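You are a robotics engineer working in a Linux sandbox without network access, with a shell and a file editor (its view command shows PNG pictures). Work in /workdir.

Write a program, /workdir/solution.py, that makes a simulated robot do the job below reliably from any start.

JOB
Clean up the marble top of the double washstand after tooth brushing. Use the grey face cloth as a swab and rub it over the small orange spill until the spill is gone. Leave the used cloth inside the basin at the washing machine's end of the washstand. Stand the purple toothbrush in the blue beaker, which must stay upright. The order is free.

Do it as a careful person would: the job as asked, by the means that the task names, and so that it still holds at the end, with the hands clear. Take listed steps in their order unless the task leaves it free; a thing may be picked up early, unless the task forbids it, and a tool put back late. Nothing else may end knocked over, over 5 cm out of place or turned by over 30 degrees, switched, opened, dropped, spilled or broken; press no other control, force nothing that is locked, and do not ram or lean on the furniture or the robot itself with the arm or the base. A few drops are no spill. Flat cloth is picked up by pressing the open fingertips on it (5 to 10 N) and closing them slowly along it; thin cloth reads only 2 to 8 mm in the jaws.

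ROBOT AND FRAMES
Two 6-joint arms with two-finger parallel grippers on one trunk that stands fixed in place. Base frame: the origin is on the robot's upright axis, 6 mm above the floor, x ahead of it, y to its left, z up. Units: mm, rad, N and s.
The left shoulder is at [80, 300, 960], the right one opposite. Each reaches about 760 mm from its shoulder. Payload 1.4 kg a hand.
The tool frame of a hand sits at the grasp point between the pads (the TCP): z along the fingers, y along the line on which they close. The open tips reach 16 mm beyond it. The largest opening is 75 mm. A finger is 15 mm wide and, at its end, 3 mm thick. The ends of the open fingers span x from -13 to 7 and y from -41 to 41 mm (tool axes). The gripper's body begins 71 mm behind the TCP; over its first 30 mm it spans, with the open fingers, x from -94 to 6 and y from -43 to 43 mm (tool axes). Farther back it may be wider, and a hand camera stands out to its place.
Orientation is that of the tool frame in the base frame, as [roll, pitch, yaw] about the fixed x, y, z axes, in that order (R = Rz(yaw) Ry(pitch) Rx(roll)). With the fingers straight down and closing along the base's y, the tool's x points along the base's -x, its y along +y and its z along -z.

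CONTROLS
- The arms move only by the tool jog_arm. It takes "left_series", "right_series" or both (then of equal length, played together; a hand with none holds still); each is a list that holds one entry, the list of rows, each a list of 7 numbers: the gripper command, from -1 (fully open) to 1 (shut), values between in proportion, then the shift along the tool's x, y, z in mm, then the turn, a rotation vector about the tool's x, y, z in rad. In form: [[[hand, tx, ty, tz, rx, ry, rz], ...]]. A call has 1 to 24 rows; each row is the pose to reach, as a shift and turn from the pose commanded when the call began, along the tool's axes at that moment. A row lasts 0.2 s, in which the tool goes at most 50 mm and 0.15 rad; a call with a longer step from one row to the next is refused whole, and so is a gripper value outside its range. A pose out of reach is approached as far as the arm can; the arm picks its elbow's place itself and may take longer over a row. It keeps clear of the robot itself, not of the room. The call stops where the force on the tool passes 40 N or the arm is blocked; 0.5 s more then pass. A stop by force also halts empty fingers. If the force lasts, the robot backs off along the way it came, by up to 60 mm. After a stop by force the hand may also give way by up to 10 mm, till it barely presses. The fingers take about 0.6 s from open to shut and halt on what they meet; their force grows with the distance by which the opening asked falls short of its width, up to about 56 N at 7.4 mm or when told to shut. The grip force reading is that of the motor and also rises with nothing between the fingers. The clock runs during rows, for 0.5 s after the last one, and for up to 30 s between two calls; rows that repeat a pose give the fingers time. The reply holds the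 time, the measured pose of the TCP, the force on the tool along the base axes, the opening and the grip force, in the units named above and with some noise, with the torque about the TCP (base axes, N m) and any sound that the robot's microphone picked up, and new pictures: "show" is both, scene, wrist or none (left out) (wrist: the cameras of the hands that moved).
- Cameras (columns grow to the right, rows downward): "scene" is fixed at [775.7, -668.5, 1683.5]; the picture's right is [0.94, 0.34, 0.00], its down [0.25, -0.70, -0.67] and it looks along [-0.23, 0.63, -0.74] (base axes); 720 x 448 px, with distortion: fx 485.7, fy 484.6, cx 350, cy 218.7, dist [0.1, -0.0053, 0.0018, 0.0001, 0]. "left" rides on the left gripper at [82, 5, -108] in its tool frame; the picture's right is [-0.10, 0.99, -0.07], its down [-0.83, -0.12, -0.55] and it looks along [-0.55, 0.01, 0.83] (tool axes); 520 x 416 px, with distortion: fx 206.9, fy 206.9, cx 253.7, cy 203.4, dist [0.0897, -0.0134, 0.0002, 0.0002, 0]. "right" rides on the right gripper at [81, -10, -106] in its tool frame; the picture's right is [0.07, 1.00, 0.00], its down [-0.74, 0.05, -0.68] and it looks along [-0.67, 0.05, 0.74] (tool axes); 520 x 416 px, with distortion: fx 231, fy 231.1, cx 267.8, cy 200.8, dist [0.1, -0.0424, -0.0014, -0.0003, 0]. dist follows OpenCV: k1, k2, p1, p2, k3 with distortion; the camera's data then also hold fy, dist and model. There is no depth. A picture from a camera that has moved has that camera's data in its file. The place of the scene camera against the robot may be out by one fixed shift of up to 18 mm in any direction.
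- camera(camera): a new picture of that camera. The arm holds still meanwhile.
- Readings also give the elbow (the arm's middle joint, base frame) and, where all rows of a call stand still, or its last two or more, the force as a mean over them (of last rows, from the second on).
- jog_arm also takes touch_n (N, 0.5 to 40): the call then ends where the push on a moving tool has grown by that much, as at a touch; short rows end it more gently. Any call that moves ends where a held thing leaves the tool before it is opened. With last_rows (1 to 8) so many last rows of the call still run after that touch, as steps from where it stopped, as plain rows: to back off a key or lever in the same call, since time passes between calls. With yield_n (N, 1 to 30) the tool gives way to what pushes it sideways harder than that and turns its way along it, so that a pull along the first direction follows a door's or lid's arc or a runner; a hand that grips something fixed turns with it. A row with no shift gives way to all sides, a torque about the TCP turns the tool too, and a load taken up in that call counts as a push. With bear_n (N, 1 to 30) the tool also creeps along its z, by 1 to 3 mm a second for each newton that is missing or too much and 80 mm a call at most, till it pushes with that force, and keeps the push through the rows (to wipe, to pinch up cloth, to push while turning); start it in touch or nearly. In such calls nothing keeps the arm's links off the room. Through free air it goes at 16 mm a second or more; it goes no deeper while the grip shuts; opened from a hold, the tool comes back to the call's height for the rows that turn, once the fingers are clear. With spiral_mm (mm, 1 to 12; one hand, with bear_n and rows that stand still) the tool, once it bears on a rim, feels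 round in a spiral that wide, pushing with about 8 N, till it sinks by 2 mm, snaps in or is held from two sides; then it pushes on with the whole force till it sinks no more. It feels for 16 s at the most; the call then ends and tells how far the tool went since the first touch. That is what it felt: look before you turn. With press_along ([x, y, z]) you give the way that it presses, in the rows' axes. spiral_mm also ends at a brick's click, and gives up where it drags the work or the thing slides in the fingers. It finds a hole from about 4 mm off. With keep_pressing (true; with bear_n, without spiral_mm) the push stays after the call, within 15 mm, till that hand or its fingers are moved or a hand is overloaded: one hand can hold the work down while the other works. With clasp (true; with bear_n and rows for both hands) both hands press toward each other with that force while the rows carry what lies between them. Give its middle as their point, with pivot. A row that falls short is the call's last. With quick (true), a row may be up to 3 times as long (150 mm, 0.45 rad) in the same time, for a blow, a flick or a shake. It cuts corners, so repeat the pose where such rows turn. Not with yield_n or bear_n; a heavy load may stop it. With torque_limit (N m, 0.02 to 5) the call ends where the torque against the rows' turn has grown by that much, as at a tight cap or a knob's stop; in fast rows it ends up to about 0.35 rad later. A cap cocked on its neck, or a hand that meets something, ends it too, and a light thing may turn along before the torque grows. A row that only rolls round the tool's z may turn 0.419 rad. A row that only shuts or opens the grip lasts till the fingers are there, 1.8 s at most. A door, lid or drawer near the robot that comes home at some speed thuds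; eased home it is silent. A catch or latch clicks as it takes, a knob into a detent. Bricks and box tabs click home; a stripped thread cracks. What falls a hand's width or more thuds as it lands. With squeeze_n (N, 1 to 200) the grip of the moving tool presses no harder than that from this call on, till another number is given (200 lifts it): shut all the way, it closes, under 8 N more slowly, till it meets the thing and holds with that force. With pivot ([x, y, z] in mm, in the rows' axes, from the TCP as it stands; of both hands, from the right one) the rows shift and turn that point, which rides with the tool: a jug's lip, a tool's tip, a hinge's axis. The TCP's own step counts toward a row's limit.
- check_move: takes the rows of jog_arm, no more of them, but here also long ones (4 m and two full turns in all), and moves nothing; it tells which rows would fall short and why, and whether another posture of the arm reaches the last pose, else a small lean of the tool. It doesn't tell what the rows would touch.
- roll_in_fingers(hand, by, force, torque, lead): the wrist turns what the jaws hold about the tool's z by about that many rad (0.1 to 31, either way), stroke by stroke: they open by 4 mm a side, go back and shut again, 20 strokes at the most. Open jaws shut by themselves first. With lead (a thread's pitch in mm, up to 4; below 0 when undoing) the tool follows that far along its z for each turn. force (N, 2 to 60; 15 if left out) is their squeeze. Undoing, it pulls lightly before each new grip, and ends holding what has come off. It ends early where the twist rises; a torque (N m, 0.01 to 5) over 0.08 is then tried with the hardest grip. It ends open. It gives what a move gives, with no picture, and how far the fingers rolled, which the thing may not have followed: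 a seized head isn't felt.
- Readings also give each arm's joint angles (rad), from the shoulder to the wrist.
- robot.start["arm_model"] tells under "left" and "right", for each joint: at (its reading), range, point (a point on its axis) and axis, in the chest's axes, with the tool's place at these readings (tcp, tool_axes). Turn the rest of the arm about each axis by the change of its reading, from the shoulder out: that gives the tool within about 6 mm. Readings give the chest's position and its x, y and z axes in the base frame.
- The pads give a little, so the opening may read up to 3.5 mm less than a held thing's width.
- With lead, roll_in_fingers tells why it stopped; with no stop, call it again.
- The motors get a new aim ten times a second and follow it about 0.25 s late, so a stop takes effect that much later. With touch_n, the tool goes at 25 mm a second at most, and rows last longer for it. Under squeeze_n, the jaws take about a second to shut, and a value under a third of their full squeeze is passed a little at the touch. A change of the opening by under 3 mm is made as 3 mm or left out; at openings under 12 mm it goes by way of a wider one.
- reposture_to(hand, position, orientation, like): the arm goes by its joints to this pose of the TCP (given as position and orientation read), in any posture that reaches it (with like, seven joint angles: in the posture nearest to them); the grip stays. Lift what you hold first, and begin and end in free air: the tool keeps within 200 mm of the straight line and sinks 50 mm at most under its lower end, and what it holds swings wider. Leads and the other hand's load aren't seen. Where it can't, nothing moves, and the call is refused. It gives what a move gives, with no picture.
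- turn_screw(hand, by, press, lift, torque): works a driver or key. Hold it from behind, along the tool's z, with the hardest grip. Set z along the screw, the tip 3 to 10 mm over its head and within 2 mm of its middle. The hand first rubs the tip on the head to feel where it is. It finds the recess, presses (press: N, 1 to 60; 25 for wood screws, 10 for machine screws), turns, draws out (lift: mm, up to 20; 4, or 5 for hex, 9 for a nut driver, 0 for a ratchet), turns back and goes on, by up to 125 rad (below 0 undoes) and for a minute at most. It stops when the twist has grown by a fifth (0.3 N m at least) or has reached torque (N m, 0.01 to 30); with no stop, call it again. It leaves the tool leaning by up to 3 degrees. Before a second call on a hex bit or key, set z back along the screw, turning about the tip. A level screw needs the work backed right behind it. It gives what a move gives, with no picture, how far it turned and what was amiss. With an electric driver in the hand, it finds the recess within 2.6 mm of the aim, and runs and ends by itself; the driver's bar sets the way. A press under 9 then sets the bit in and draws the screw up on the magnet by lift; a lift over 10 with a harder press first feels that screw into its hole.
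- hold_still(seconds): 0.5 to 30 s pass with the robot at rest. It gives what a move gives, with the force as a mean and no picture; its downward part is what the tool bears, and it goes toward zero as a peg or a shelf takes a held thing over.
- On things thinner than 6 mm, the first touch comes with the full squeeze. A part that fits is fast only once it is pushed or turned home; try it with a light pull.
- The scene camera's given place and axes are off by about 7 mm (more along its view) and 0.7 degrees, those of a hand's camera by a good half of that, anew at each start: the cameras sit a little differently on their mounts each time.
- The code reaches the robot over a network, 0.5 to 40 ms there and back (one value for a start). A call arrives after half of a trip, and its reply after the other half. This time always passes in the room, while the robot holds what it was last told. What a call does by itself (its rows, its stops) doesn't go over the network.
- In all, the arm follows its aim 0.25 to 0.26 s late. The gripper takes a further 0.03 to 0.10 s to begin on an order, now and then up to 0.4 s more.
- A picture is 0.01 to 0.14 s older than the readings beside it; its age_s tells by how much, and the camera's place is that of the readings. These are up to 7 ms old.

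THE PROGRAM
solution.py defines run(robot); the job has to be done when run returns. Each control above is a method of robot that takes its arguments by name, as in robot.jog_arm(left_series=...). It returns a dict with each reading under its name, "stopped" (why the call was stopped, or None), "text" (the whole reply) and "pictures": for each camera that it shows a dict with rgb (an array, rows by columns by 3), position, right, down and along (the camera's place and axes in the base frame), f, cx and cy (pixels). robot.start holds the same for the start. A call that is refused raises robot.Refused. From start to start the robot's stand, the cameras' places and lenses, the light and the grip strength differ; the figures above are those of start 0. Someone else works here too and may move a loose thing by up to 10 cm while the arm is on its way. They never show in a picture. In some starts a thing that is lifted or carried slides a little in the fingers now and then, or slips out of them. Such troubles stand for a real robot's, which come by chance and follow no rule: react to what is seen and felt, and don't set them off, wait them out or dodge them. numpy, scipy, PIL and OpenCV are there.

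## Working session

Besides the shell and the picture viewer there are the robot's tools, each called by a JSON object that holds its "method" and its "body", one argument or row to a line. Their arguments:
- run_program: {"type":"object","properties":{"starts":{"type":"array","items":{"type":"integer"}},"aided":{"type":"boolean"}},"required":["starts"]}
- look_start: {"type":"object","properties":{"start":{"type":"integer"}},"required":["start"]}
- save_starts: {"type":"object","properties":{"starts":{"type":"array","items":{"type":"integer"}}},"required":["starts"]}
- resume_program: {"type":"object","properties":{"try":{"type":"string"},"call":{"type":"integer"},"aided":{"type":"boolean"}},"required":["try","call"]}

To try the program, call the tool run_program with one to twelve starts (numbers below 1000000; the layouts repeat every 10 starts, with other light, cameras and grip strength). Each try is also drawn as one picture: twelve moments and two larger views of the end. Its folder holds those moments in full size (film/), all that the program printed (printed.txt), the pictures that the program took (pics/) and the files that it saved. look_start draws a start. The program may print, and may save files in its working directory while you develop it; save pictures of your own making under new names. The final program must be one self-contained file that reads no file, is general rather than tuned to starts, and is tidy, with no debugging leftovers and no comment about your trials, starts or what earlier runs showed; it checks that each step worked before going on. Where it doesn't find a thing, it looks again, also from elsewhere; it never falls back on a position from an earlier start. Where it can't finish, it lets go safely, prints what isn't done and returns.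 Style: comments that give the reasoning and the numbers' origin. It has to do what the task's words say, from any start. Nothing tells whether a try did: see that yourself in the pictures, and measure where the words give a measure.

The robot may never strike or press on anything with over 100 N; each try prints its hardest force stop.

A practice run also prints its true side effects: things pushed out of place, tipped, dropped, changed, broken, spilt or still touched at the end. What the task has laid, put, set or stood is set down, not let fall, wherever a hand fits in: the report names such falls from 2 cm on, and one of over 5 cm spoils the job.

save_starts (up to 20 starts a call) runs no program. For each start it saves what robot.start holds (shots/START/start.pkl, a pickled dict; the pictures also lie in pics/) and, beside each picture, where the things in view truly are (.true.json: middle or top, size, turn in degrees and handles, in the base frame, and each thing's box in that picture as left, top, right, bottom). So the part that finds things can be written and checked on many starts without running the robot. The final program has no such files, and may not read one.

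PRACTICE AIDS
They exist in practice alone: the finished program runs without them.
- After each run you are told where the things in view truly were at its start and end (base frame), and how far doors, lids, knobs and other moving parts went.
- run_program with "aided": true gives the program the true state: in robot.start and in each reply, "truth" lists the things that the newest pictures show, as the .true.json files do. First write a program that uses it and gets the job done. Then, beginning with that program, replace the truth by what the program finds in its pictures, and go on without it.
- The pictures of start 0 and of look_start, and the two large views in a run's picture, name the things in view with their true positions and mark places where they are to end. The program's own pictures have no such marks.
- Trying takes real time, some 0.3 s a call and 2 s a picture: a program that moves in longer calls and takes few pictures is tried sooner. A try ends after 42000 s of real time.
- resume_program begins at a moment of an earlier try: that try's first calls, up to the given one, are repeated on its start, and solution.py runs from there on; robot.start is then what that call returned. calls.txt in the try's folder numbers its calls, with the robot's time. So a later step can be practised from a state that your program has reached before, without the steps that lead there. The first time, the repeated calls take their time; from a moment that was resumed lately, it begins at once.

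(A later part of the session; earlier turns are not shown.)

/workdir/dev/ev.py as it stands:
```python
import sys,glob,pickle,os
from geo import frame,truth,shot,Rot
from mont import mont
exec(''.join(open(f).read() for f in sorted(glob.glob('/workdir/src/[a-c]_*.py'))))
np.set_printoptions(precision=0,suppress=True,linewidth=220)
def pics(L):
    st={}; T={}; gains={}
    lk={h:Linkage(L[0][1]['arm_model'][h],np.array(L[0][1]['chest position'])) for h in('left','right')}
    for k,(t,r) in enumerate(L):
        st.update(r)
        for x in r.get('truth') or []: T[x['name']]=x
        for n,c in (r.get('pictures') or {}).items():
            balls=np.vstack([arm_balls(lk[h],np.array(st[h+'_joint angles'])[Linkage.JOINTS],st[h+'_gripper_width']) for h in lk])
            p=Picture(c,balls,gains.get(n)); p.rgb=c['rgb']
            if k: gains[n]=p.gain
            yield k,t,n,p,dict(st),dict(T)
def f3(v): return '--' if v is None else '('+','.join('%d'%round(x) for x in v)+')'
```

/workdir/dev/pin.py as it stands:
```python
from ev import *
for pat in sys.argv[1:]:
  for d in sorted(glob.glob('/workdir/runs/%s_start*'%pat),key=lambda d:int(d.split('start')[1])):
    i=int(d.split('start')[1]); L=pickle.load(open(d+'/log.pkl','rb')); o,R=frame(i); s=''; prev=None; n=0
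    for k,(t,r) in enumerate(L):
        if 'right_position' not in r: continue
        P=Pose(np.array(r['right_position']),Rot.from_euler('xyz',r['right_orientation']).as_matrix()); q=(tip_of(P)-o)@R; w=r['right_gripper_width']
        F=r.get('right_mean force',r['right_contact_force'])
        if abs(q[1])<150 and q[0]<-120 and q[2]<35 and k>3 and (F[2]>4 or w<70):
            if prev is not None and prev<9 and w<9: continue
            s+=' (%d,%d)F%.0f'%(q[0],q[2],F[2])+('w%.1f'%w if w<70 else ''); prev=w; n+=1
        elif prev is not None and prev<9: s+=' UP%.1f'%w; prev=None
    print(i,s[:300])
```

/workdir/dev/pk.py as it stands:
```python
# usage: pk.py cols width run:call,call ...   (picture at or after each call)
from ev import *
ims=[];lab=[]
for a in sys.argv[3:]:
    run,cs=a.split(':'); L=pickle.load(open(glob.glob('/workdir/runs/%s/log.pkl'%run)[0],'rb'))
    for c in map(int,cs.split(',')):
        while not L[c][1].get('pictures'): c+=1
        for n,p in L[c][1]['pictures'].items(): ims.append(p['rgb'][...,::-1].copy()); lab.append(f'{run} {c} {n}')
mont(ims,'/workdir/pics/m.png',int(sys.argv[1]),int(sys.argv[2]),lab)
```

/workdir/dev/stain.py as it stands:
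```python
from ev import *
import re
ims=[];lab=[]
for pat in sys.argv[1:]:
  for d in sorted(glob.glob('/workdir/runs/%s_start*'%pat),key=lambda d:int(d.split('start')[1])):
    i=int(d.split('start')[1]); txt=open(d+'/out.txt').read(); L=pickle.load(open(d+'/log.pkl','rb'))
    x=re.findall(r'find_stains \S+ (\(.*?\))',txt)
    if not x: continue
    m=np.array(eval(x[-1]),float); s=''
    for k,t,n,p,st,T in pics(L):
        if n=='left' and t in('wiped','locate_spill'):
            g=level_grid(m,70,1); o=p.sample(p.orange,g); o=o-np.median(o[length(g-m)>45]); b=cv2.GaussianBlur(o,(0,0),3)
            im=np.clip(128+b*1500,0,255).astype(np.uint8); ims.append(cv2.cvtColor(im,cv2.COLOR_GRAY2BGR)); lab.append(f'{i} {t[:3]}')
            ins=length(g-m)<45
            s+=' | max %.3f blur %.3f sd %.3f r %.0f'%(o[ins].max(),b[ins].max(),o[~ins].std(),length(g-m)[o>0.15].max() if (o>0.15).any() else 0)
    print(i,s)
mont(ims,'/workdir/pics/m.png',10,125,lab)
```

{"method": "run_program", "body": {
  "starts": [50,51,52,53,54,55,56,57,58,59]
}}

```text
start 50: the program ran to its end; ended at 173 s after 118 calls; force stops 0; side effects: none; picture: runs/016_start50/film.png
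truly, at the start (base frame, mm): grey face cloth middle [441.0, -315.0, 862.0], its own corners [[398.0, -251.0, 824.0], [398.0, -382.0, 823.0], [509.0, -373.0, 871.0], [502.0, -244.0, 871.0]], 75% lying open; right basin top [654.0, -308.0, 738.0], turned -87.0 degrees; toothbrush middle [410.0, 174.0, 867.0], turned -89.0 degrees; rinsing beaker middle [739.0, 83.0, 912.0], turned -72.0 degrees; right basin stopper middle [674.0, -307.0, 751.0], slid to 15.0 (shut 0.0, open 15.0); top vanity drawer middle [576.0, 68.0, 745.0], slid to 0.0 (shut 0.0, open 336.0); left basin stopper middle [637.0, 462.0, 751.0], slid to 15.0 (shut 0.0, open 15.0); right basin tap lever middle [806.0, -322.0, 1000.0], turned to -0.0 degrees (shut 0.0, open 28.0)
truly, at the end (base frame, mm): grey face cloth middle [647.0, -251.0, 751.0], its own corners [[616.0, -328.0, 740.0], [633.0, -264.0, 740.0], [671.0, -216.0, 743.0], [586.0, -257.0, 751.0]], 46% lying open; right basin top [654.0, -308.0, 738.0], turned -87.0 degrees; toothbrush middle [716.0, 89.0, 943.0], turned 166.0 degrees; rinsing beaker middle [739.0, 83.0, 912.0], turned -72.0 degrees
truly, parts that move: right basin stopper slides from 0 (shut) to 15 (open) mm: 15 at the start, 15 to 15 on the way, 15 at the end; top vanity drawer slides from 0 (shut) to 336 (open) mm: 0 at the start, 0 to 0 on the way, 0 at the end; left basin stopper slides from 0 (shut) to 15 (open) mm: 15 at the start, 15 to 15 on the way, 15 at the end; right basin tap lever turns from 0 (shut) to 28 (open) degrees: -0 at the start, -0 to -0 on the way, -0 at the end; second vanity drawer slides from 0 (shut) to 336 (open) mm: 0 at the start, 0 to 0 on the way, 0 at the end; left basin tap lever turns from 0 (shut) to 28 (open) degrees: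 -0 at the start, -0 to -0 on the way, -0 at the end; lavender soap pump slides from 0 (shut) to 12 (open) mm: -0 at the start, -0 to -0 on the way, -0 at the end; left basin tap head turns from -60 (shut) to 60 (open) degrees: 58 at the start, 58 to 58 on the way, 58 at the end

start 51: the program ran to its end; ended at 158 s after 111 calls; force stops 0; side effects: none; picture: runs/016_start51/film.png
truly, at the start (base frame, mm): grey face cloth middle [377.0, -242.0, 876.0], its own corners [[332.0, -180.0, 838.0], [335.0, -310.0, 837.0], [447.0, -299.0, 885.0], [436.0, -170.0, 886.0]], 75% lying open; right basin top [589.0, -229.0, 753.0], turned -86.0 degrees; toothbrush middle [339.0, 228.0, 882.0], turned -79.0 degrees; rinsing beaker middle [671.0, 153.0, 926.0], turned -80.0 degrees; right basin stopper middle [609.0, -228.0, 765.0], slid to 15.0 (shut 0.0, open 15.0); left basin stopper middle [551.0, 540.0, 765.0], slid to 15.0 (shut 0.0, open 15.0)
truly, at the end (base frame, mm): grey face cloth middle [573.0, -191.0, 768.0], its own corners [[536.0, -252.0, 758.0], [630.0, -204.0, 756.0], [569.0, -116.0, 765.0], [555.0, -141.0, 767.0]], 38% lying open; right basin top [589.0, -229.0, 753.0], turned -86.0 degrees; toothbrush middle [647.0, 153.0, 957.0], turned 180.0 degrees; rinsing beaker middle [671.0, 153.0, 926.0], turned -80.0 degrees; top vanity drawer middle [501.0, 145.0, 759.0], slid to 0.0 (shut 0.0, open 336.0)
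truly, parts that move: right basin stopper slides from 0 (shut) to 15 (open) mm: 15 at the start, 15 to 15 on the way, 15 at the end; left basin stopper slides from 0 (shut) to 15 (open) mm: 15 at the start, 15 to 15 on the way, 15 at the end; top vanity drawer slides from 0 (shut) to 336 (open) mm: 0 at the start, 0 to 0 on the way, 0 at the end; right basin tap lever turns from 0 (shut) to 28 (open) degrees: -0 at the start, -0 to -0 on the way, -0 at the end; left basin tap lever turns from 0 (shut) to 28 (open) degrees: -0 at the start, -0 to -0 on the way, -0 at the end; second vanity drawer slides from 0 (shut) to 336 (open) mm: 0 at the start, 0 to 0 on the way, 0 at the end; lavender soap pump slides from 0 (shut) to 12 (open) mm: -0 at the start, -0 to -0 on the way, -0 at the end; right basin tap head turns from -60 (shut) to 60 (open) degrees: 22 at the start, 22 to 22 on the way, 22 at the end

start 52: the program ran to its end; ended at 158 s after 109 calls; force stops 0; side effects: none; picture: runs/016_start52/film.png
truly, at the start (base frame, mm): grey face cloth middle [429.0, -365.0, 863.0], its own corners [[391.0, -299.0, 825.0], [381.0, -429.0, 824.0], [493.0, -429.0, 872.0], [496.0, -300.0, 872.0]], 75% lying open; right basin top [642.0, -375.0, 739.0], turned -92.0 degrees; toothbrush middle [436.0, 103.0, 868.0], turned -87.0 degrees; rinsing beaker middle [754.0, -19.0, 913.0], turned -93.0 degrees; right basin stopper middle [662.0, -375.0, 752.0], slid to 15.0 (shut 0.0, open 15.0); left basin stopper middle [683.0, 394.0, 752.0], slid to 15.0 (shut 0.0, open 15.0); top vanity drawer middle [592.0, 6.0, 746.0], slid to 0.0 (shut 0.0, open 336.0); right basin tap lever middle [793.0, -400.0, 1001.0], turned to -0.0 degrees (shut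 0.0, open 28.0)
truly, at the end (base frame, mm): grey face cloth middle [626.0, -324.0, 756.0], its own corners [[594.0, -386.0, 742.0], [640.0, -402.0, 736.0], [655.0, -256.0, 752.0], [600.0, -271.0, 754.0]], 37% lying open; right basin top [642.0, -375.0, 739.0], turned -92.0 degrees; toothbrush middle [733.0, -7.0, 943.0], turned 150.0 degrees; rinsing beaker middle [754.0, -19.0, 913.0], turned -94.0 degrees
truly, parts that move: right basin stopper slides from 0 (shut) to 15 (open) mm: 15 at the start, 15 to 15 on the way, 15 at the end; left basin stopper slides from 0 (shut) to 15 (open) mm: 15 at the start, 15 to 15 on the way, 15 at the end; top vanity drawer slides from 0 (shut) to 336 (open) mm: 0 at the start, 0 to 0 on the way, 0 at the end; right basin tap lever turns from 0 (shut) to 28 (open) degrees: -0 at the start, -0 to -0 on the way, -0 at the end; left basin tap lever turns from 0 (shut) to 28 (open) degrees: -0 at the start, -0 to -0 on the way, -0 at the end; second vanity drawer slides from 0 (shut) to 336 (open) mm: 0 at the start, 0 to 0 on the way, 0 at the end; lavender soap pump slides from 0 (shut) to 12 (open) mm: -0 at the start, -0 to -0 on the way, -0 at the end; left basin tap head turns from -60 (shut) to 60 (open) degrees: 58 at the start, 58 to 58 on the way, 58 at the end

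start 53: the program ran to its end; ended at 173 s after 111 calls; force stops 0; side effects: none; picture: runs/016_start53/film.png
truly, at the start (base frame, mm): grey face cloth middle [388.0, -477.0, 877.0], its own corners [[353.0, -410.0, 839.0], [337.0, -539.0, 838.0], [449.0, -544.0, 886.0], [457.0, -415.0, 886.0]], 75% lying open; right basin top [600.0, -496.0, 753.0], turned -94.0 degrees; toothbrush middle [427.0, 29.0, 882.0], turned -85.0 degrees; rinsing beaker middle [724.0, -119.0, 927.0], turned -111.0 degrees; top vanity drawer middle [568.0, -114.0, 760.0], slid to 0.0 (shut 0.0, open 336.0); left basin stopper middle [676.0, 270.0, 766.0], slid to 15.0 (shut 0.0, open 15.0); right basin stopper middle [620.0, -498.0, 766.0], slid to 15.0 (shut 0.0, open 15.0); second vanity drawer middle [558.0, -113.0, 577.0], slid to 0.0 (shut 0.0, open 336.0)
truly, at the end (base frame, mm): grey face cloth middle [595.0, -446.0, 770.0], its own corners [[561.0, -516.0, 754.0], [596.0, -525.0, 750.0], [609.0, -379.0, 766.0], [591.0, -375.0, 768.0]], 36% lying open; right basin top [600.0, -496.0, 753.0], turned -94.0 degrees; toothbrush middle [703.0, -129.0, 958.0], turned -160.0 degrees; rinsing beaker middle [724.0, -119.0, 927.0], turned -111.0 degrees
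truly, parts that move: top vanity drawer slides from 0 (shut) to 336 (open) mm: 0 at the start, 0 to 0 on the way, 0 at the end; left basin stopper slides from 0 (shut) to 15 (open) mm: 15 at the start, 15 to 15 on the way, 15 at the end; right basin stopper slides from 0 (shut) to 15 (open) mm: 15 at the start, 15 to 15 on the way, 15 at the end; second vanity drawer slides from 0 (shut) to 336 (open) mm: 0 at the start, 0 to 0 on the way, 0 at the end; left basin tap lever turns from 0 (shut) to 28 (open) degrees: -0 at the start, -0 to -0 on the way, -0 at the end; lavender soap pump slides from 0 (shut) to 12 (open) mm: -0 at the start, -0 to -0 on the way, -0 at the end; right basin tap lever turns from 0 (shut) to 28 (open) degrees: -0 at the start, -0 to -0 on the way, -0 at the end; left basin tap head turns from -60 (shut) to 60 (open) degrees: 58 at the start, 58 to 58 on the way, 58 at the end

start 54: the program ran to its end; ended at 154 s after 105 calls; force stops 0; side effects: none; picture: runs/016_start54/film.png
truly, at the start (base frame, mm): grey face cloth middle [378.0, -247.0, 873.0], its own corners [[335.0, -184.0, 834.0], [333.0, -314.0, 834.0], [445.0, -307.0, 881.0], [439.0, -178.0, 882.0]], 75% lying open; right basin top [590.0, -243.0, 749.0], turned -88.0 degrees; toothbrush middle [352.0, 238.0, 878.0], turned -90.0 degrees; rinsing beaker middle [678.0, 157.0, 923.0], turned -99.0 degrees; top vanity drawer middle [515.0, 134.0, 756.0], slid to 0.0 (shut 0.0, open 336.0); right basin stopper middle [610.0, -242.0, 761.0], slid to 15.0 (shut 0.0, open 15.0); second vanity drawer middle [506.0, 134.0, 572.0], slid to 0.0 (shut 0.0, open 336.0)
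truly, at the end (base frame, mm): grey face cloth middle [596.0, -193.0, 764.0], its own corners [[581.0, -208.0, 747.0], [649.0, -249.0, 749.0], [613.0, -120.0, 766.0], [598.0, -127.0, 760.0]], 42% lying open; right basin top [590.0, -243.0, 749.0], turned -88.0 degrees; toothbrush middle [654.0, 162.0, 953.0], turned 171.0 degrees; rinsing beaker middle [678.0, 157.0, 923.0], turned -99.0 degrees; top vanity drawer middle [515.0, 134.0, 756.0], slid to 0.0 (shut 0.0, open 336.0)
truly, parts that move: top vanity drawer slides from 0 (shut) to 336 (open) mm: 0 at the start, 0 to 0 on the way, 0 at the end; right basin stopper slides from 0 (shut) to 15 (open) mm: 15 at the start, 15 to 15 on the way, 15 at the end; second vanity drawer slides from 0 (shut) to 336 (open) mm: 0 at the start, 0 to 0 on the way, 0 at the end; right basin tap lever turns from 0 (shut) to 28 (open) degrees: -0 at the start, -0 to -0 on the way, -0 at the end; left basin tap lever turns from 0 (shut) to 28 (open) degrees: -0 at the start, -0 to -0 on the way, -0 at the end; left basin stopper slides from 0 (shut) to 15 (open) mm: 15 at the start, 15 to 15 on the way, 15 at the end; lavender soap pump slides from 0 (shut) to 12 (open) mm: -0 at the start, -0 to -0 on the way, -0 at the end; right basin tap head turns from -60 (shut) to 60 (open) degrees: 22 at the start, 22 to 22 on the way, 22 at the end

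start 55: the program ran to its end; ended at 162 s after 111 calls; force stops 0; side effects: none; picture: runs/016_start55/film.png
truly, at the start (base frame, mm): grey face cloth middle [451.0, -275.0, 861.0], its own corners [[410.0, -211.0, 822.0], [405.0, -341.0, 822.0], [517.0, -337.0, 869.0], [515.0, -208.0, 870.0]], 75% lying open; right basin top [663.0, -277.0, 737.0], turned -89.0 degrees; toothbrush middle [441.0, 191.0, 866.0], turned -94.0 degrees; rinsing beaker middle [777.0, 84.0, 911.0], turned -101.0 degrees; top vanity drawer middle [600.0, 102.0, 744.0], slid to 0.0 (shut 0.0, open 336.0); right basin stopper middle [683.0, -277.0, 749.0], slid to 15.0 (shut 0.0, open 15.0); second vanity drawer middle [590.0, 102.0, 561.0], slid to 0.0 (shut 0.0, open 336.0); right basin tap lever middle [815.0, -297.0, 999.0], turned to -0.0 degrees (shut 0.0, open 28.0)
truly, at the end (base frame, mm): grey face cloth middle [667.0, -227.0, 752.0], its own corners [[632.0, -303.0, 737.0], [703.0, -273.0, 756.0], [656.0, -154.0, 752.0], [623.0, -180.0, 750.0]], 40% lying open; right basin top [663.0, -277.0, 737.0], turned -89.0 degrees; toothbrush middle [754.0, 90.0, 941.0], turned 168.0 degrees; rinsing beaker middle [777.0, 84.0, 911.0], turned -101.0 degrees
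truly, parts that move: top vanity drawer slides from 0 (shut) to 336 (open) mm: 0 at the start, 0 to 0 on the way, 0 at the end; right basin stopper slides from 0 (shut) to 15 (open) mm: 15 at the start, 15 to 15 on the way, 15 at the end; second vanity drawer slides from 0 (shut) to 336 (open) mm: 0 at the start, 0 to 0 on the way, 0 at the end; right basin tap lever turns from 0 (shut) to 28 (open) degrees: -0 at the start, -0 to -0 on the way, -0 at the end; lavender soap pump slides from 0 (shut) to 12 (open) mm: -0 at the start, -0 to -0 on the way, -0 at the end; right basin tap head turns from -60 (shut) to 60 (open) degrees: 22 at the start, 22 to 22 on the way, 22 at the end; left basin tap lever turns from 0 (shut) to 28 (open) degrees: -0 at the start, -0 to -0 on the way, -0 at the end; left basin tap head turns from -60 (shut) to 60 (open) degrees: 58 at the start, 58 to 58 on the way, 58 at the end

start 56: the program ran to its end; ended at 169 s after 109 calls; force stops 0; side effects: none; picture: runs/016_start56/film.png
truly, at the start (base frame, mm): grey face cloth middle [386.0, -587.0, 895.0], its own corners [[399.0, -575.0, 890.0], [370.0, -653.0, 878.0], [361.0, -625.0, 876.0], [442.0, -551.0, 883.0]], 39% lying open; right basin top [593.0, -584.0, 753.0], turned -90.0 degrees; toothbrush middle [385.0, -71.0, 882.0], turned -90.0 degrees; rinsing beaker middle [705.0, -189.0, 926.0], turned -89.0 degrees; top vanity drawer middle [535.0, -204.0, 760.0], slid to 0.0 (shut 0.0, open 336.0); second vanity drawer middle [525.0, -204.0, 576.0], slid to 0.0 (shut 0.0, open 336.0); right basin stopper middle [613.0, -584.0, 765.0], slid to 15.0 (shut 0.0, open 15.0)
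truly, at the end (base frame, mm): grey face cloth middle [598.0, -536.0, 765.0], its own corners [[626.0, -514.0, 754.0], [610.0, -562.0, 749.0], [585.0, -571.0, 750.0], [634.0, -483.0, 762.0]], 29% lying open; right basin top [593.0, -584.0, 753.0], turned -90.0 degrees; toothbrush middle [682.0, -192.0, 958.0], turned -170.0 degrees; rinsing beaker middle [706.0, -188.0, 926.0], turned -89.0 degrees; top vanity drawer middle [535.0, -204.0, 760.0], slid to 0.0 (shut 0.0, open 336.0)
truly, parts that move: top vanity drawer slides from 0 (shut) to 336 (open) mm: 0 at the start, 0 to 0 on the way, 0 at the end; second vanity drawer slides from 0 (shut) to 336 (open) mm: 0 at the start, 0 to 0 on the way, 0 at the end; right basin stopper slides from 0 (shut) to 15 (open) mm: 15 at the start, 15 to 15 on the way, 15 at the end; nail lamp sixty seconds button slides from 0 (shut) to 3 (open) mm: -0 at the start, -0 to -0 on the way, -0 at the end; left basin stopper slides from 0 (shut) to 15 (open) mm: 15 at the start, 15 to 15 on the way, 15 at the end; lavender soap pump slides from 0 (shut) to 12 (open) mm: -0 at the start, -0 to -0 on the way, -0 at the end; left basin tap lever turns from 0 (shut) to 28 (open) degrees: -0 at the start, -0 to -0 on the way, -0 at the end; left basin tap head turns from -60 (shut) to 60 (open) degrees: 58 at the start, 58 to 58 on the way, 58 at the end

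start 57: the program ran to its end; ended at 171 s after 116 calls; force stops 0; side effects: none; picture: runs/016_start57/film.png
truly, at the start (base frame, mm): grey face cloth middle [450.0, -222.0, 860.0], its own corners [[417.0, -153.0, 822.0], [397.0, -282.0, 821.0], [508.0, -291.0, 869.0], [521.0, -162.0, 870.0]], 75% lying open; right basin top [661.0, -248.0, 737.0], turned -96.0 degrees; toothbrush middle [514.0, 272.0, 866.0], turned -81.0 degrees; rinsing beaker middle [795.0, 117.0, 910.0], turned -93.0 degrees; right basin stopper middle [681.0, -251.0, 749.0], slid to 15.0 (shut 0.0, open 15.0); top vanity drawer middle [641.0, 135.0, 743.0], slid to 0.0 (shut 0.0, open 336.0); right basin tap lever middle [810.0, -285.0, 998.0], turned to -0.0 degrees (shut 0.0, open 28.0); second vanity drawer middle [632.0, 136.0, 560.0], slid to 0.0 (shut 0.0, open 336.0)
truly, at the end (base frame, mm): grey face cloth middle [629.0, -207.0, 752.0], its own corners [[612.0, -250.0, 739.0], [654.0, -275.0, 734.0], [635.0, -143.0, 750.0], [587.0, -174.0, 758.0]], 42% lying open; right basin top [661.0, -248.0, 737.0], turned -96.0 degrees; toothbrush middle [771.0, 120.0, 942.0], turned 168.0 degrees; rinsing beaker middle [795.0, 117.0, 910.0], turned -93.0 degrees
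truly, parts that move: right basin stopper slides from 0 (shut) to 15 (open) mm: 15 at the start, 15 to 15 on the way, 15 at the end; top vanity drawer slides from 0 (shut) to 336 (open) mm: 0 at the start, 0 to 0 on the way, 0 at the end; right basin tap lever turns from 0 (shut) to 28 (open) degrees: -0 at the start, -0 to -0 on the way, -0 at the end; second vanity drawer slides from 0 (shut) to 336 (open) mm: 0 at the start, 0 to 0 on the way, 0 at the end; left basin stopper slides from 0 (shut) to 15 (open) mm: 15 at the start, 15 to 15 on the way, 15 at the end; lavender soap pump slides from 0 (shut) to 12 (open) mm: -0 at the start, -0 to -0 on the way, -0 at the end; right basin tap head turns from -60 (shut) to 60 (open) degrees: 22 at the start, 22 to 22 on the way, 22 at the end; left basin tap lever turns from 0 (shut) to 28 (open) degrees: -0 at the start, -0 to -0 on the way, -0 at the end

start 58: the program ran to its end; ended at 213 s after 158 calls; force stops 0; side effects: none; picture: runs/016_start58/film.png
truly, at the start (base frame, mm): grey face cloth middle [452.0, -266.0, 860.0], its own corners [[405.0, -206.0, 822.0], [412.0, -336.0, 821.0], [523.0, -321.0, 869.0], [508.0, -192.0, 869.0]], 75% lying open; right basin top [663.0, -246.0, 736.0], turned -84.0 degrees; toothbrush middle [385.0, 223.0, 865.0], turned -84.0 degrees; rinsing beaker middle [712.0, 156.0, 910.0], turned -76.0 degrees; top vanity drawer middle [562.0, 124.0, 743.0], slid to 0.0 (shut 0.0, open 336.0); right basin stopper middle [683.0, -244.0, 749.0], slid to 15.0 (shut 0.0, open 15.0); left basin stopper middle [598.0, 521.0, 749.0], slid to 15.0 (shut 0.0, open 15.0); second vanity drawer middle [552.0, 123.0, 560.0], slid to 0.0 (shut 0.0, open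 336.0); left basin tap lever middle [760.0, 463.0, 998.0], turned to -0.0 degrees (shut 0.0, open 28.0); right basin tap lever middle [816.0, -251.0, 998.0], turned to -0.0 degrees (shut 0.0, open 28.0)
truly, at the end (base frame, mm): grey face cloth middle [646.0, -213.0, 749.0], its own corners [[600.0, -274.0, 747.0], [704.0, -256.0, 731.0], [650.0, -130.0, 756.0], [624.0, -155.0, 746.0]], 48% lying open; right basin top [663.0, -246.0, 736.0], turned -84.0 degrees; toothbrush middle [689.0, 162.0, 940.0], turned 167.0 degrees; rinsing beaker middle [712.0, 156.0, 910.0], turned -76.0 degrees
truly, parts that move: top vanity drawer slides from 0 (shut) to 336 (open) mm: 0 at the start, 0 to 0 on the way, 0 at the end; right basin stopper slides from 0 (shut) to 15 (open) mm: 15 at the start, 15 to 15 on the way, 15 at the end; left basin stopper slides from 0 (shut) to 15 (open) mm: 15 at the start, 15 to 15 on the way, 15 at the end; second vanity drawer slides from 0 (shut) to 336 (open) mm: 0 at the start, 0 to 0 on the way, 0 at the end; left basin tap lever turns from 0 (shut) to 28 (open) degrees: -0 at the start, -0 to -0 on the way, -0 at the end; right basin tap lever turns from 0 (shut) to 28 (open) degrees: -0 at the start, -0 to -0 on the way, -0 at the end; left basin tap head turns from -60 (shut) to 60 (open) degrees: 58 at the start, 58 to 58 on the way, 58 at the end; right basin tap head turns from -60 (shut) to 60 (open) degrees: 22 at the start, 22 to 22 on the way, 22 at the end
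Trouble: the toothbrush is not to be seen.
Trouble: stopped in row 8 (left hand): the held thing left the tool; the commanded pose is now the measured one.

start 59: the program ran to its end; ended at 165 s after 110 calls; force stops 0; side effects: none; picture: runs/016_start59/film.png
truly, at the start (base frame, mm): grey face cloth middle [434.0, -236.0, 879.0], its own corners [[509.0, -222.0, 890.0], [415.0, -310.0, 873.0], [427.0, -293.0, 873.0], [458.0, -167.0, 876.0]], 49% lying open; right basin top [657.0, -296.0, 748.0], turned -88.0 degrees; toothbrush middle [422.0, 206.0, 877.0], turned -90.0 degrees; rinsing beaker middle [773.0, 83.0, 922.0], turned -73.0 degrees; top vanity drawer middle [585.0, 82.0, 755.0], slid to 0.0 (shut 0.0, open 336.0); right basin stopper middle [677.0, -295.0, 760.0], slid to 15.0 (shut 0.0, open 15.0); left basin stopper middle [653.0, 474.0, 760.0], slid to 15.0 (shut 0.0, open 15.0)
truly, at the end (base frame, mm): grey face cloth middle [635.0, -261.0, 758.0], its own corners [[641.0, -181.0, 763.0], [677.0, -278.0, 743.0], [662.0, -261.0, 756.0], [623.0, -242.0, 750.0]], 25% lying open; right basin top [657.0, -296.0, 748.0], turned -88.0 degrees; toothbrush middle [749.0, 89.0, 952.0], turned 168.0 degrees; rinsing beaker middle [773.0, 83.0, 922.0], turned -73.0 degrees
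truly, parts that move: top vanity drawer slides from 0 (shut) to 336 (open) mm: 0 at the start, 0 to 0 on the way, 0 at the end; right basin stopper slides from 0 (shut) to 15 (open) mm: 15 at the start, 15 to 15 on the way, 15 at the end; left basin stopper slides from 0 (shut) to 15 (open) mm: 15 at the start, 15 to 15 on the way, 15 at the end; left basin tap lever turns from 0 (shut) to 28 (open) degrees: -0 at the start, -0 to -0 on the way, -0 at the end; second vanity drawer slides from 0 (shut) to 336 (open) mm: 0 at the start, 0 to 0 on the way, 0 at the end; lavender soap pump slides from 0 (shut) to 12 (open) mm: -0 at the start, -0 to -0 on the way, -0 at the end; left basin tap head turns from -60 (shut) to 60 (open) degrees: 58 at the start, 58 to 58 on the way, 58 at the end; right basin tap lever turns from 0 (shut) to 28 (open) degrees: -0 at the start, -0 to -0 on the way, -0 at the end
```

```bash
cd /workdir/dev; cp -r ../src ../src_v016; python3 stain.py 016 | cut -c1-110; python3 pin.py 016 | awk '{print $1,$2,$(NF-1),$NF}' | tr '\n' ';'; echo; grep -E 'find_brush|Trouble|grip l 0' ../runs/016_start58/out.txt | cut -c1-90; python3 pk.py 2 400 015_start12:11 016_start58:$(grep -m1 'find_brush.*l .*-> --' ../runs/016_start58/out.txt | sed 's/\[\([0-9]*\).*/\1/'); cp ../pics/m.png ../pics/m1.png; python3 rep.py 016 | cut -c1-150
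```

```text
50  | max 0.041 blur 0.032 sd 0.014 r 0
51  | max 0.025 blur 0.019 sd 0.012 r 0
52  | max 0.055 blur 0.038 sd 0.016 r 0
53  | max 0.029 blur 0.021 sd 0.010 r 0
54  | max 0.017 blur 0.011 sd 0.012 r 0
55  | max 0.053 blur 0.042 sd 0.013 r 0
56  | max 0.020 blur 0.012 sd 0.009 r 0
57  | max 0.045 blur 0.024 sd 0.015 r 0
58  | max 0.035 blur 0.022 sd 0.012 r 0
59  | max 0.029 blur 0.019 sd 0.011 r 0
50 (-229,2)F6 (-229,0)F10w7.0 UP6.7;51 (-229,0)F9 (-230,0)F11w2.3 UP2.3;52 (-232,0)F5 (-233,0)F12w2.2 UP2.1;53 (-235,1)F7 (-236,0)F9w2.4 UP2.4;54 (-223,0)F6 (-227,-1)F13w2.2 UP2.2;55 (-224,0)F5 (-225,0)F9w2.1 UP2.1;56 (-223,2)F6 (-224,1)F9w7.2 UP4.0;57 (-238,1)F7 (-236,0)F8w2.7 UP2.7;58 (-225,0)F9 (-225,0)F10w2.2 UP2.2;59 (-226,2)F7 (-226,1)F13w4.5 UP4.5;
[6] find_brush pic6s 865.0 -> --
[8] find_brush pic8r 865.0 -> --
[10] find_brush pic10r 865.0 -> --
[12] find_brush pic12r 865.0 -> B(374,320,871)(13,-99,0)
[15] find_brush pic15l 853.3 -> B(376,321,859)(9,-100,0)
[17] find_brush pic17l 853.3 -> --
Trouble: the toothbrush is not to be seen.
[21] find_brush pic21s 853.3 -> --
[23] find_brush pic23r 853.3 -> --
[25] find_brush pic25r 853.3 -> --
[27] find_brush pic27r 853.3 -> B(435,302,859)(11,-99,0)
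[30] find_brush pic30l 853.3 -> B(423,281,859)(9,-100,0)
[32] find_brush pic32l 853.3 -> B(429,274,859)(10,-100,0)
[38] find_brush pic38l 860.9 -> B(430,276,867)(10,-99,0)
[39] grip l 0 -> -- e(-5,0,15) lean 0.25 F(0,-2,5) w5.0
Trouble: stopped in row 8 (left hand): the held thing left the tool; the commanded pose is
[49] find_brush pic49s 860.9 -> --
[51] find_brush pic51r 860.9 -> B(444,218,867)(10,-100,0)
[54] find_brush pic54l 860.9 -> B(450,251,867)(12,-99,0)
[56] find_brush pic56l 860.9 -> B(457,244,867)(13,-99,0)
[63] find_brush pic63l 858.7 -> B(457,243,865)(13,-99,0)
[64] grip l 0 -> -- e(-4,0,13) lean 0.05 F(0,0,4) w5.0
50 arm [('l', '0.0')] looks 6 top ['867.5', '861.1'] lineup ['sr'] ['-5', '-5'] pinch [('10', '7.0')] stains ['()'] bed ['1.2 5.5'] []
51 arm [('l', '4.9')] looks 4 top ['875.1', '872.0'] lineup ['sr'] ['-24', '-24'] pinch [('11', '2.3')] stains ['()'] bed ['0.9 5.6'] []
52 arm [('l', '4.9')] looks 4 top ['860.0', '861.8'] lineup ['sr'] ['5', '5'] pinch [('11', '2.2')] stains ['()'] bed ['1.0 5.0'] []
53 arm [('r', '4.8')] looks 4 top ['880.6', '874.0'] lineup ['sl'] ['-34', '-34'] pinch [('10', '2.4')] stains ['()'] bed ['1.3 5.8'] []
54 arm [('l', '5.0')] looks 4 top ['867.4', '870.5'] lineup ['sr'] ['-25', '-25'] pinch [('12', '2.2')] stains ['()'] bed ['0.8 5.2'] []
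55 arm [('l', '5.1')] looks 4 top ['865.2', '859.6'] lineup ['sr'] ['-17', '-17'] pinch [('9', '2.1')] stains ['()'] bed ['0.6 6.8'] []
56 arm [('r', '4.8')] looks 4 top ['874.3', '876.0'] lineup ['sl'] ['-26', '-26'] pinch [('8', '7.2')] stains ['()'] bed ['1.0 5.3'] []
57 arm [('l', '5.1')] looks 4 top ['852.6', '857.6'] lineup ['sr'] ['-13', '-13'] pinch [('8', '2.7')] stains ['()'] bed ['0.9 5.7'] []
58 arm [('l', '5.0')] looks 18 top ['860.9', '858.7'] lineup ['sr'] ['-5', '-5'] pinch [('10', '2.2')] stains ['()'] bed ['0.7 4.8'] ['Trouble: the to
59 arm [('l', '4.9')] looks 4 top ['860.4', '870.4'] lineup ['sr'] ['-24', '-24'] pinch [('12', '4.5')] stains ['()'] bed ['1.0 4.8'] []
```

View /workdir/pics/m.png

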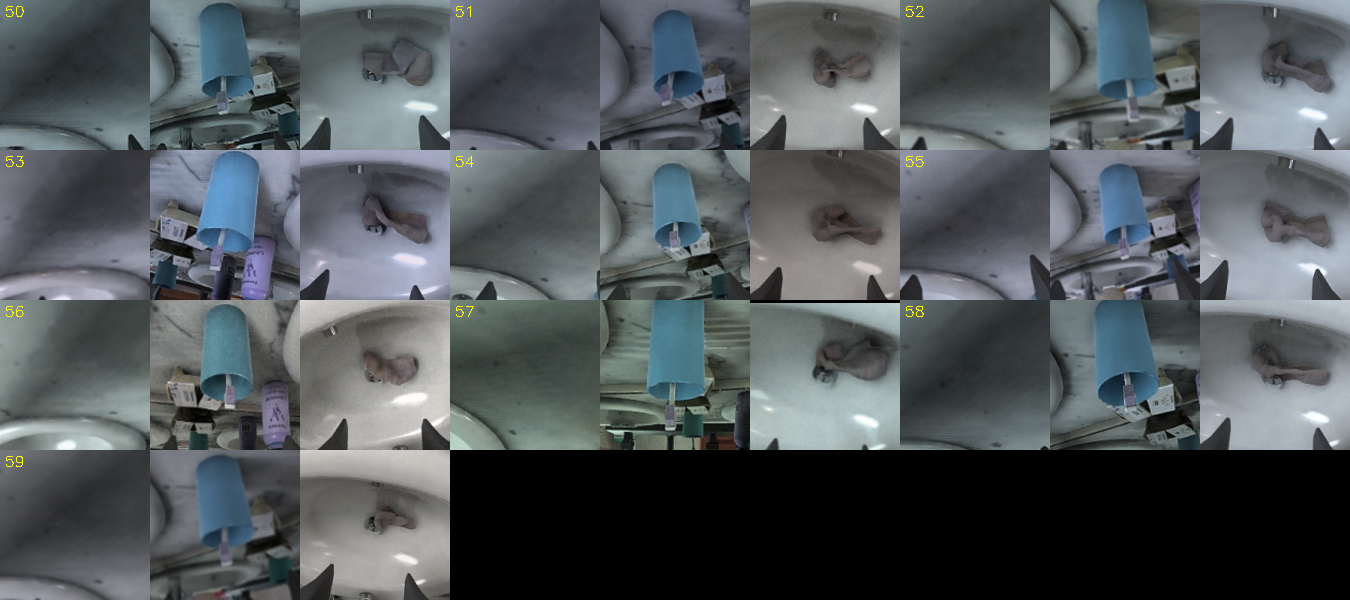

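View /workdir/pics/m1.png

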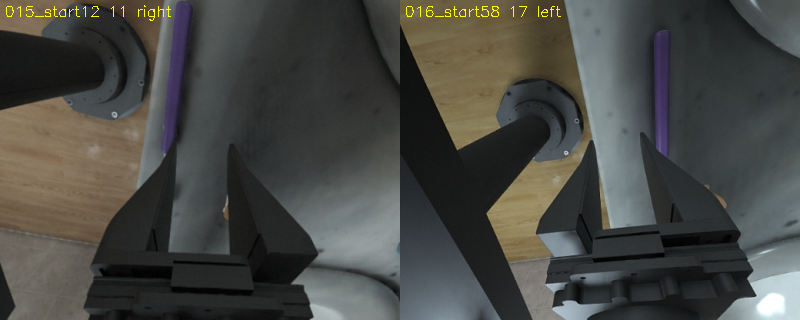

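```bash
cd /workdir/dev; python3 neck.py 016; awk '/BrushWork.inspect/,/BrushWork.line_up/' ../runs/016_start50/out.txt | grep -v '>>\|plan' | cut -c1-110; k=$(grep -m1 'grip l 0' ../runs/016_start50/out.txt | sed 's/\[\([0-9]*\).*/\1/'); python3 pk.py 2 420 016_start50:$((k-1)),$((k+1))
```

```text
50 l along 121->121 dz 0.8 tilt 0.15 sway 0.05 w 0.0 grip 42.7 Fz 7.91 dev []
50 l along 120->121 dz -0.4 tilt 0.05 sway 0.02 w 4.9 grip 56.4 Fz 6.84 dev []
51 l along 125->126 dz 0.6 tilt 0.24 sway 0.04 w 4.9 grip 58.7 Fz 7.49 dev []
52 l along 124->125 dz -0.4 tilt -0.05 sway 0.04 w 4.9 grip 56.6 Fz 6.11 dev []
53 r along 122->120 dz -0.2 tilt 0.27 sway -0.01 w 4.8 grip 52.5 Fz 7.97 dev []
54 l along 124->123 dz 0.5 tilt 0.25 sway 0.01 w 5.0 grip 50.6 Fz 6.6 dev []
55 l along 126->127 dz 0.1 tilt 0.24 sway 0.03 w 5.1 grip 58.1 Fz 5.28 dev []
56 r along 123->122 dz -0.0 tilt 0.26 sway -0.01 w 4.8 grip 55.0 Fz 5.48 dev []
57 l along 124->123 dz -0.3 tilt 0.06 sway 0.00 w 5.1 grip 52.7 Fz 6.26 dev []
58 l along 124->123 dz 0.3 tilt 0.26 sway -0.01 w 5.0 grip 59.2 Fz 6.61 dev []
58 l along 121->120 dz -0.1 tilt 0.05 sway -0.01 w 5.0 grip 59.0 Fz 6.57 dev []
59 l along 127->126 dz 0.7 tilt 0.24 sway 0.01 w 4.9 grip 57.8 Fz 5.07 dev []
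[7] move l P(396,171,1022) -> -- e(-1,2,2) lean 0.15 F(-8,3,-4) w75.1
[8] find_brush pic8l 858.1 -> B(406,255,864)(4,-100,0)
[8] inspect B(410,255,871)(2,-100,0) -> B(406,255,864)(4,-100,0)
[9] move l P(411,129,909) -> -- e(1,-1,5) lean 0.25 F(2,0,2) w38.0
[10] find_brush pic10l 858.1 -> B(443,236,864)(3,-100,0)
[11] move l P(447,111,899) -> -- e(-1,-1,4) lean 0.15 F(-9,6,-2) w38.0
[12] sink l -> 4.8 1.9 e(0,-1,7) lean 0.15 F(0,0,2) w38.0
[13] sink l -> 9.5 0.9 e(0,-1,6) lean 0.15 F(0,1,1) w38.0
[14] sink l -> 3.6 5.6 e(1,-2,10) lean 0.15 F(4,-4,6) w38.0
[15] sink l -> 0.8 7.9 e(1,-2,17) lean 0.15 F(2,-2,7) w38.0
[16] find_brush pic16l 867.5 -> B(456,233,874)(3,-100,0)
[17] grip l 0 -> -- e(7,-2,17) lean 0.15 F(4,-4,7) w0.0
[18] grip l 38 -> -- e(1,0,17) lean 0.15 F(2,-3,6) w38.0
[19] move l P(448,112,918) -> -- e(-1,0,-3) lean 0.16 F(-7,4,-2) w38.0
[20] move l P(460,110,919) -> -- e(-1,0,3) lean 0.05 F(-11,6,-2) w38.0
[21] find_brush pic21l 867.5 -> B(459,236,874)(5,-100,0)
[22] move l P(471,113,909) -> -- e(-1,-1,3) lean 0.05 F(-10,5,-1) w38.0
[23] sink l -> 6.9 1.7 e(0,-1,4) lean 0.05 F(1,-2,2) w38.0
[24] sink l -> 12.5 0.4 e(-2,0,0) lean 0.05 F(1,0,0) w38.0
[25] sink l -> 6.3 1.1 e(-1,0,1) lean 0.05 F(2,-2,0) w38.0
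[26] sink l -> 8.3 2.1 e(-1,0,1) lean 0.05 F(4,-3,2) w38.0
[27] sink l -> 0.5 6.8 e(0,0,9) lean 0.05 F(8,-7,7) w38.0
[28] find_brush pic28l 861.1 -> B(460,232,867)(5,-100,0)
[29] grip l 0 -> -- e(3,-1,8) lean 0.05 F(0,0,3) w4.9
[30] move l P(466,110,912) -> -- e(1,3,-2) lean 0.05 F(-6,4,-2) w4.9
[30] pick_up  -> --
```

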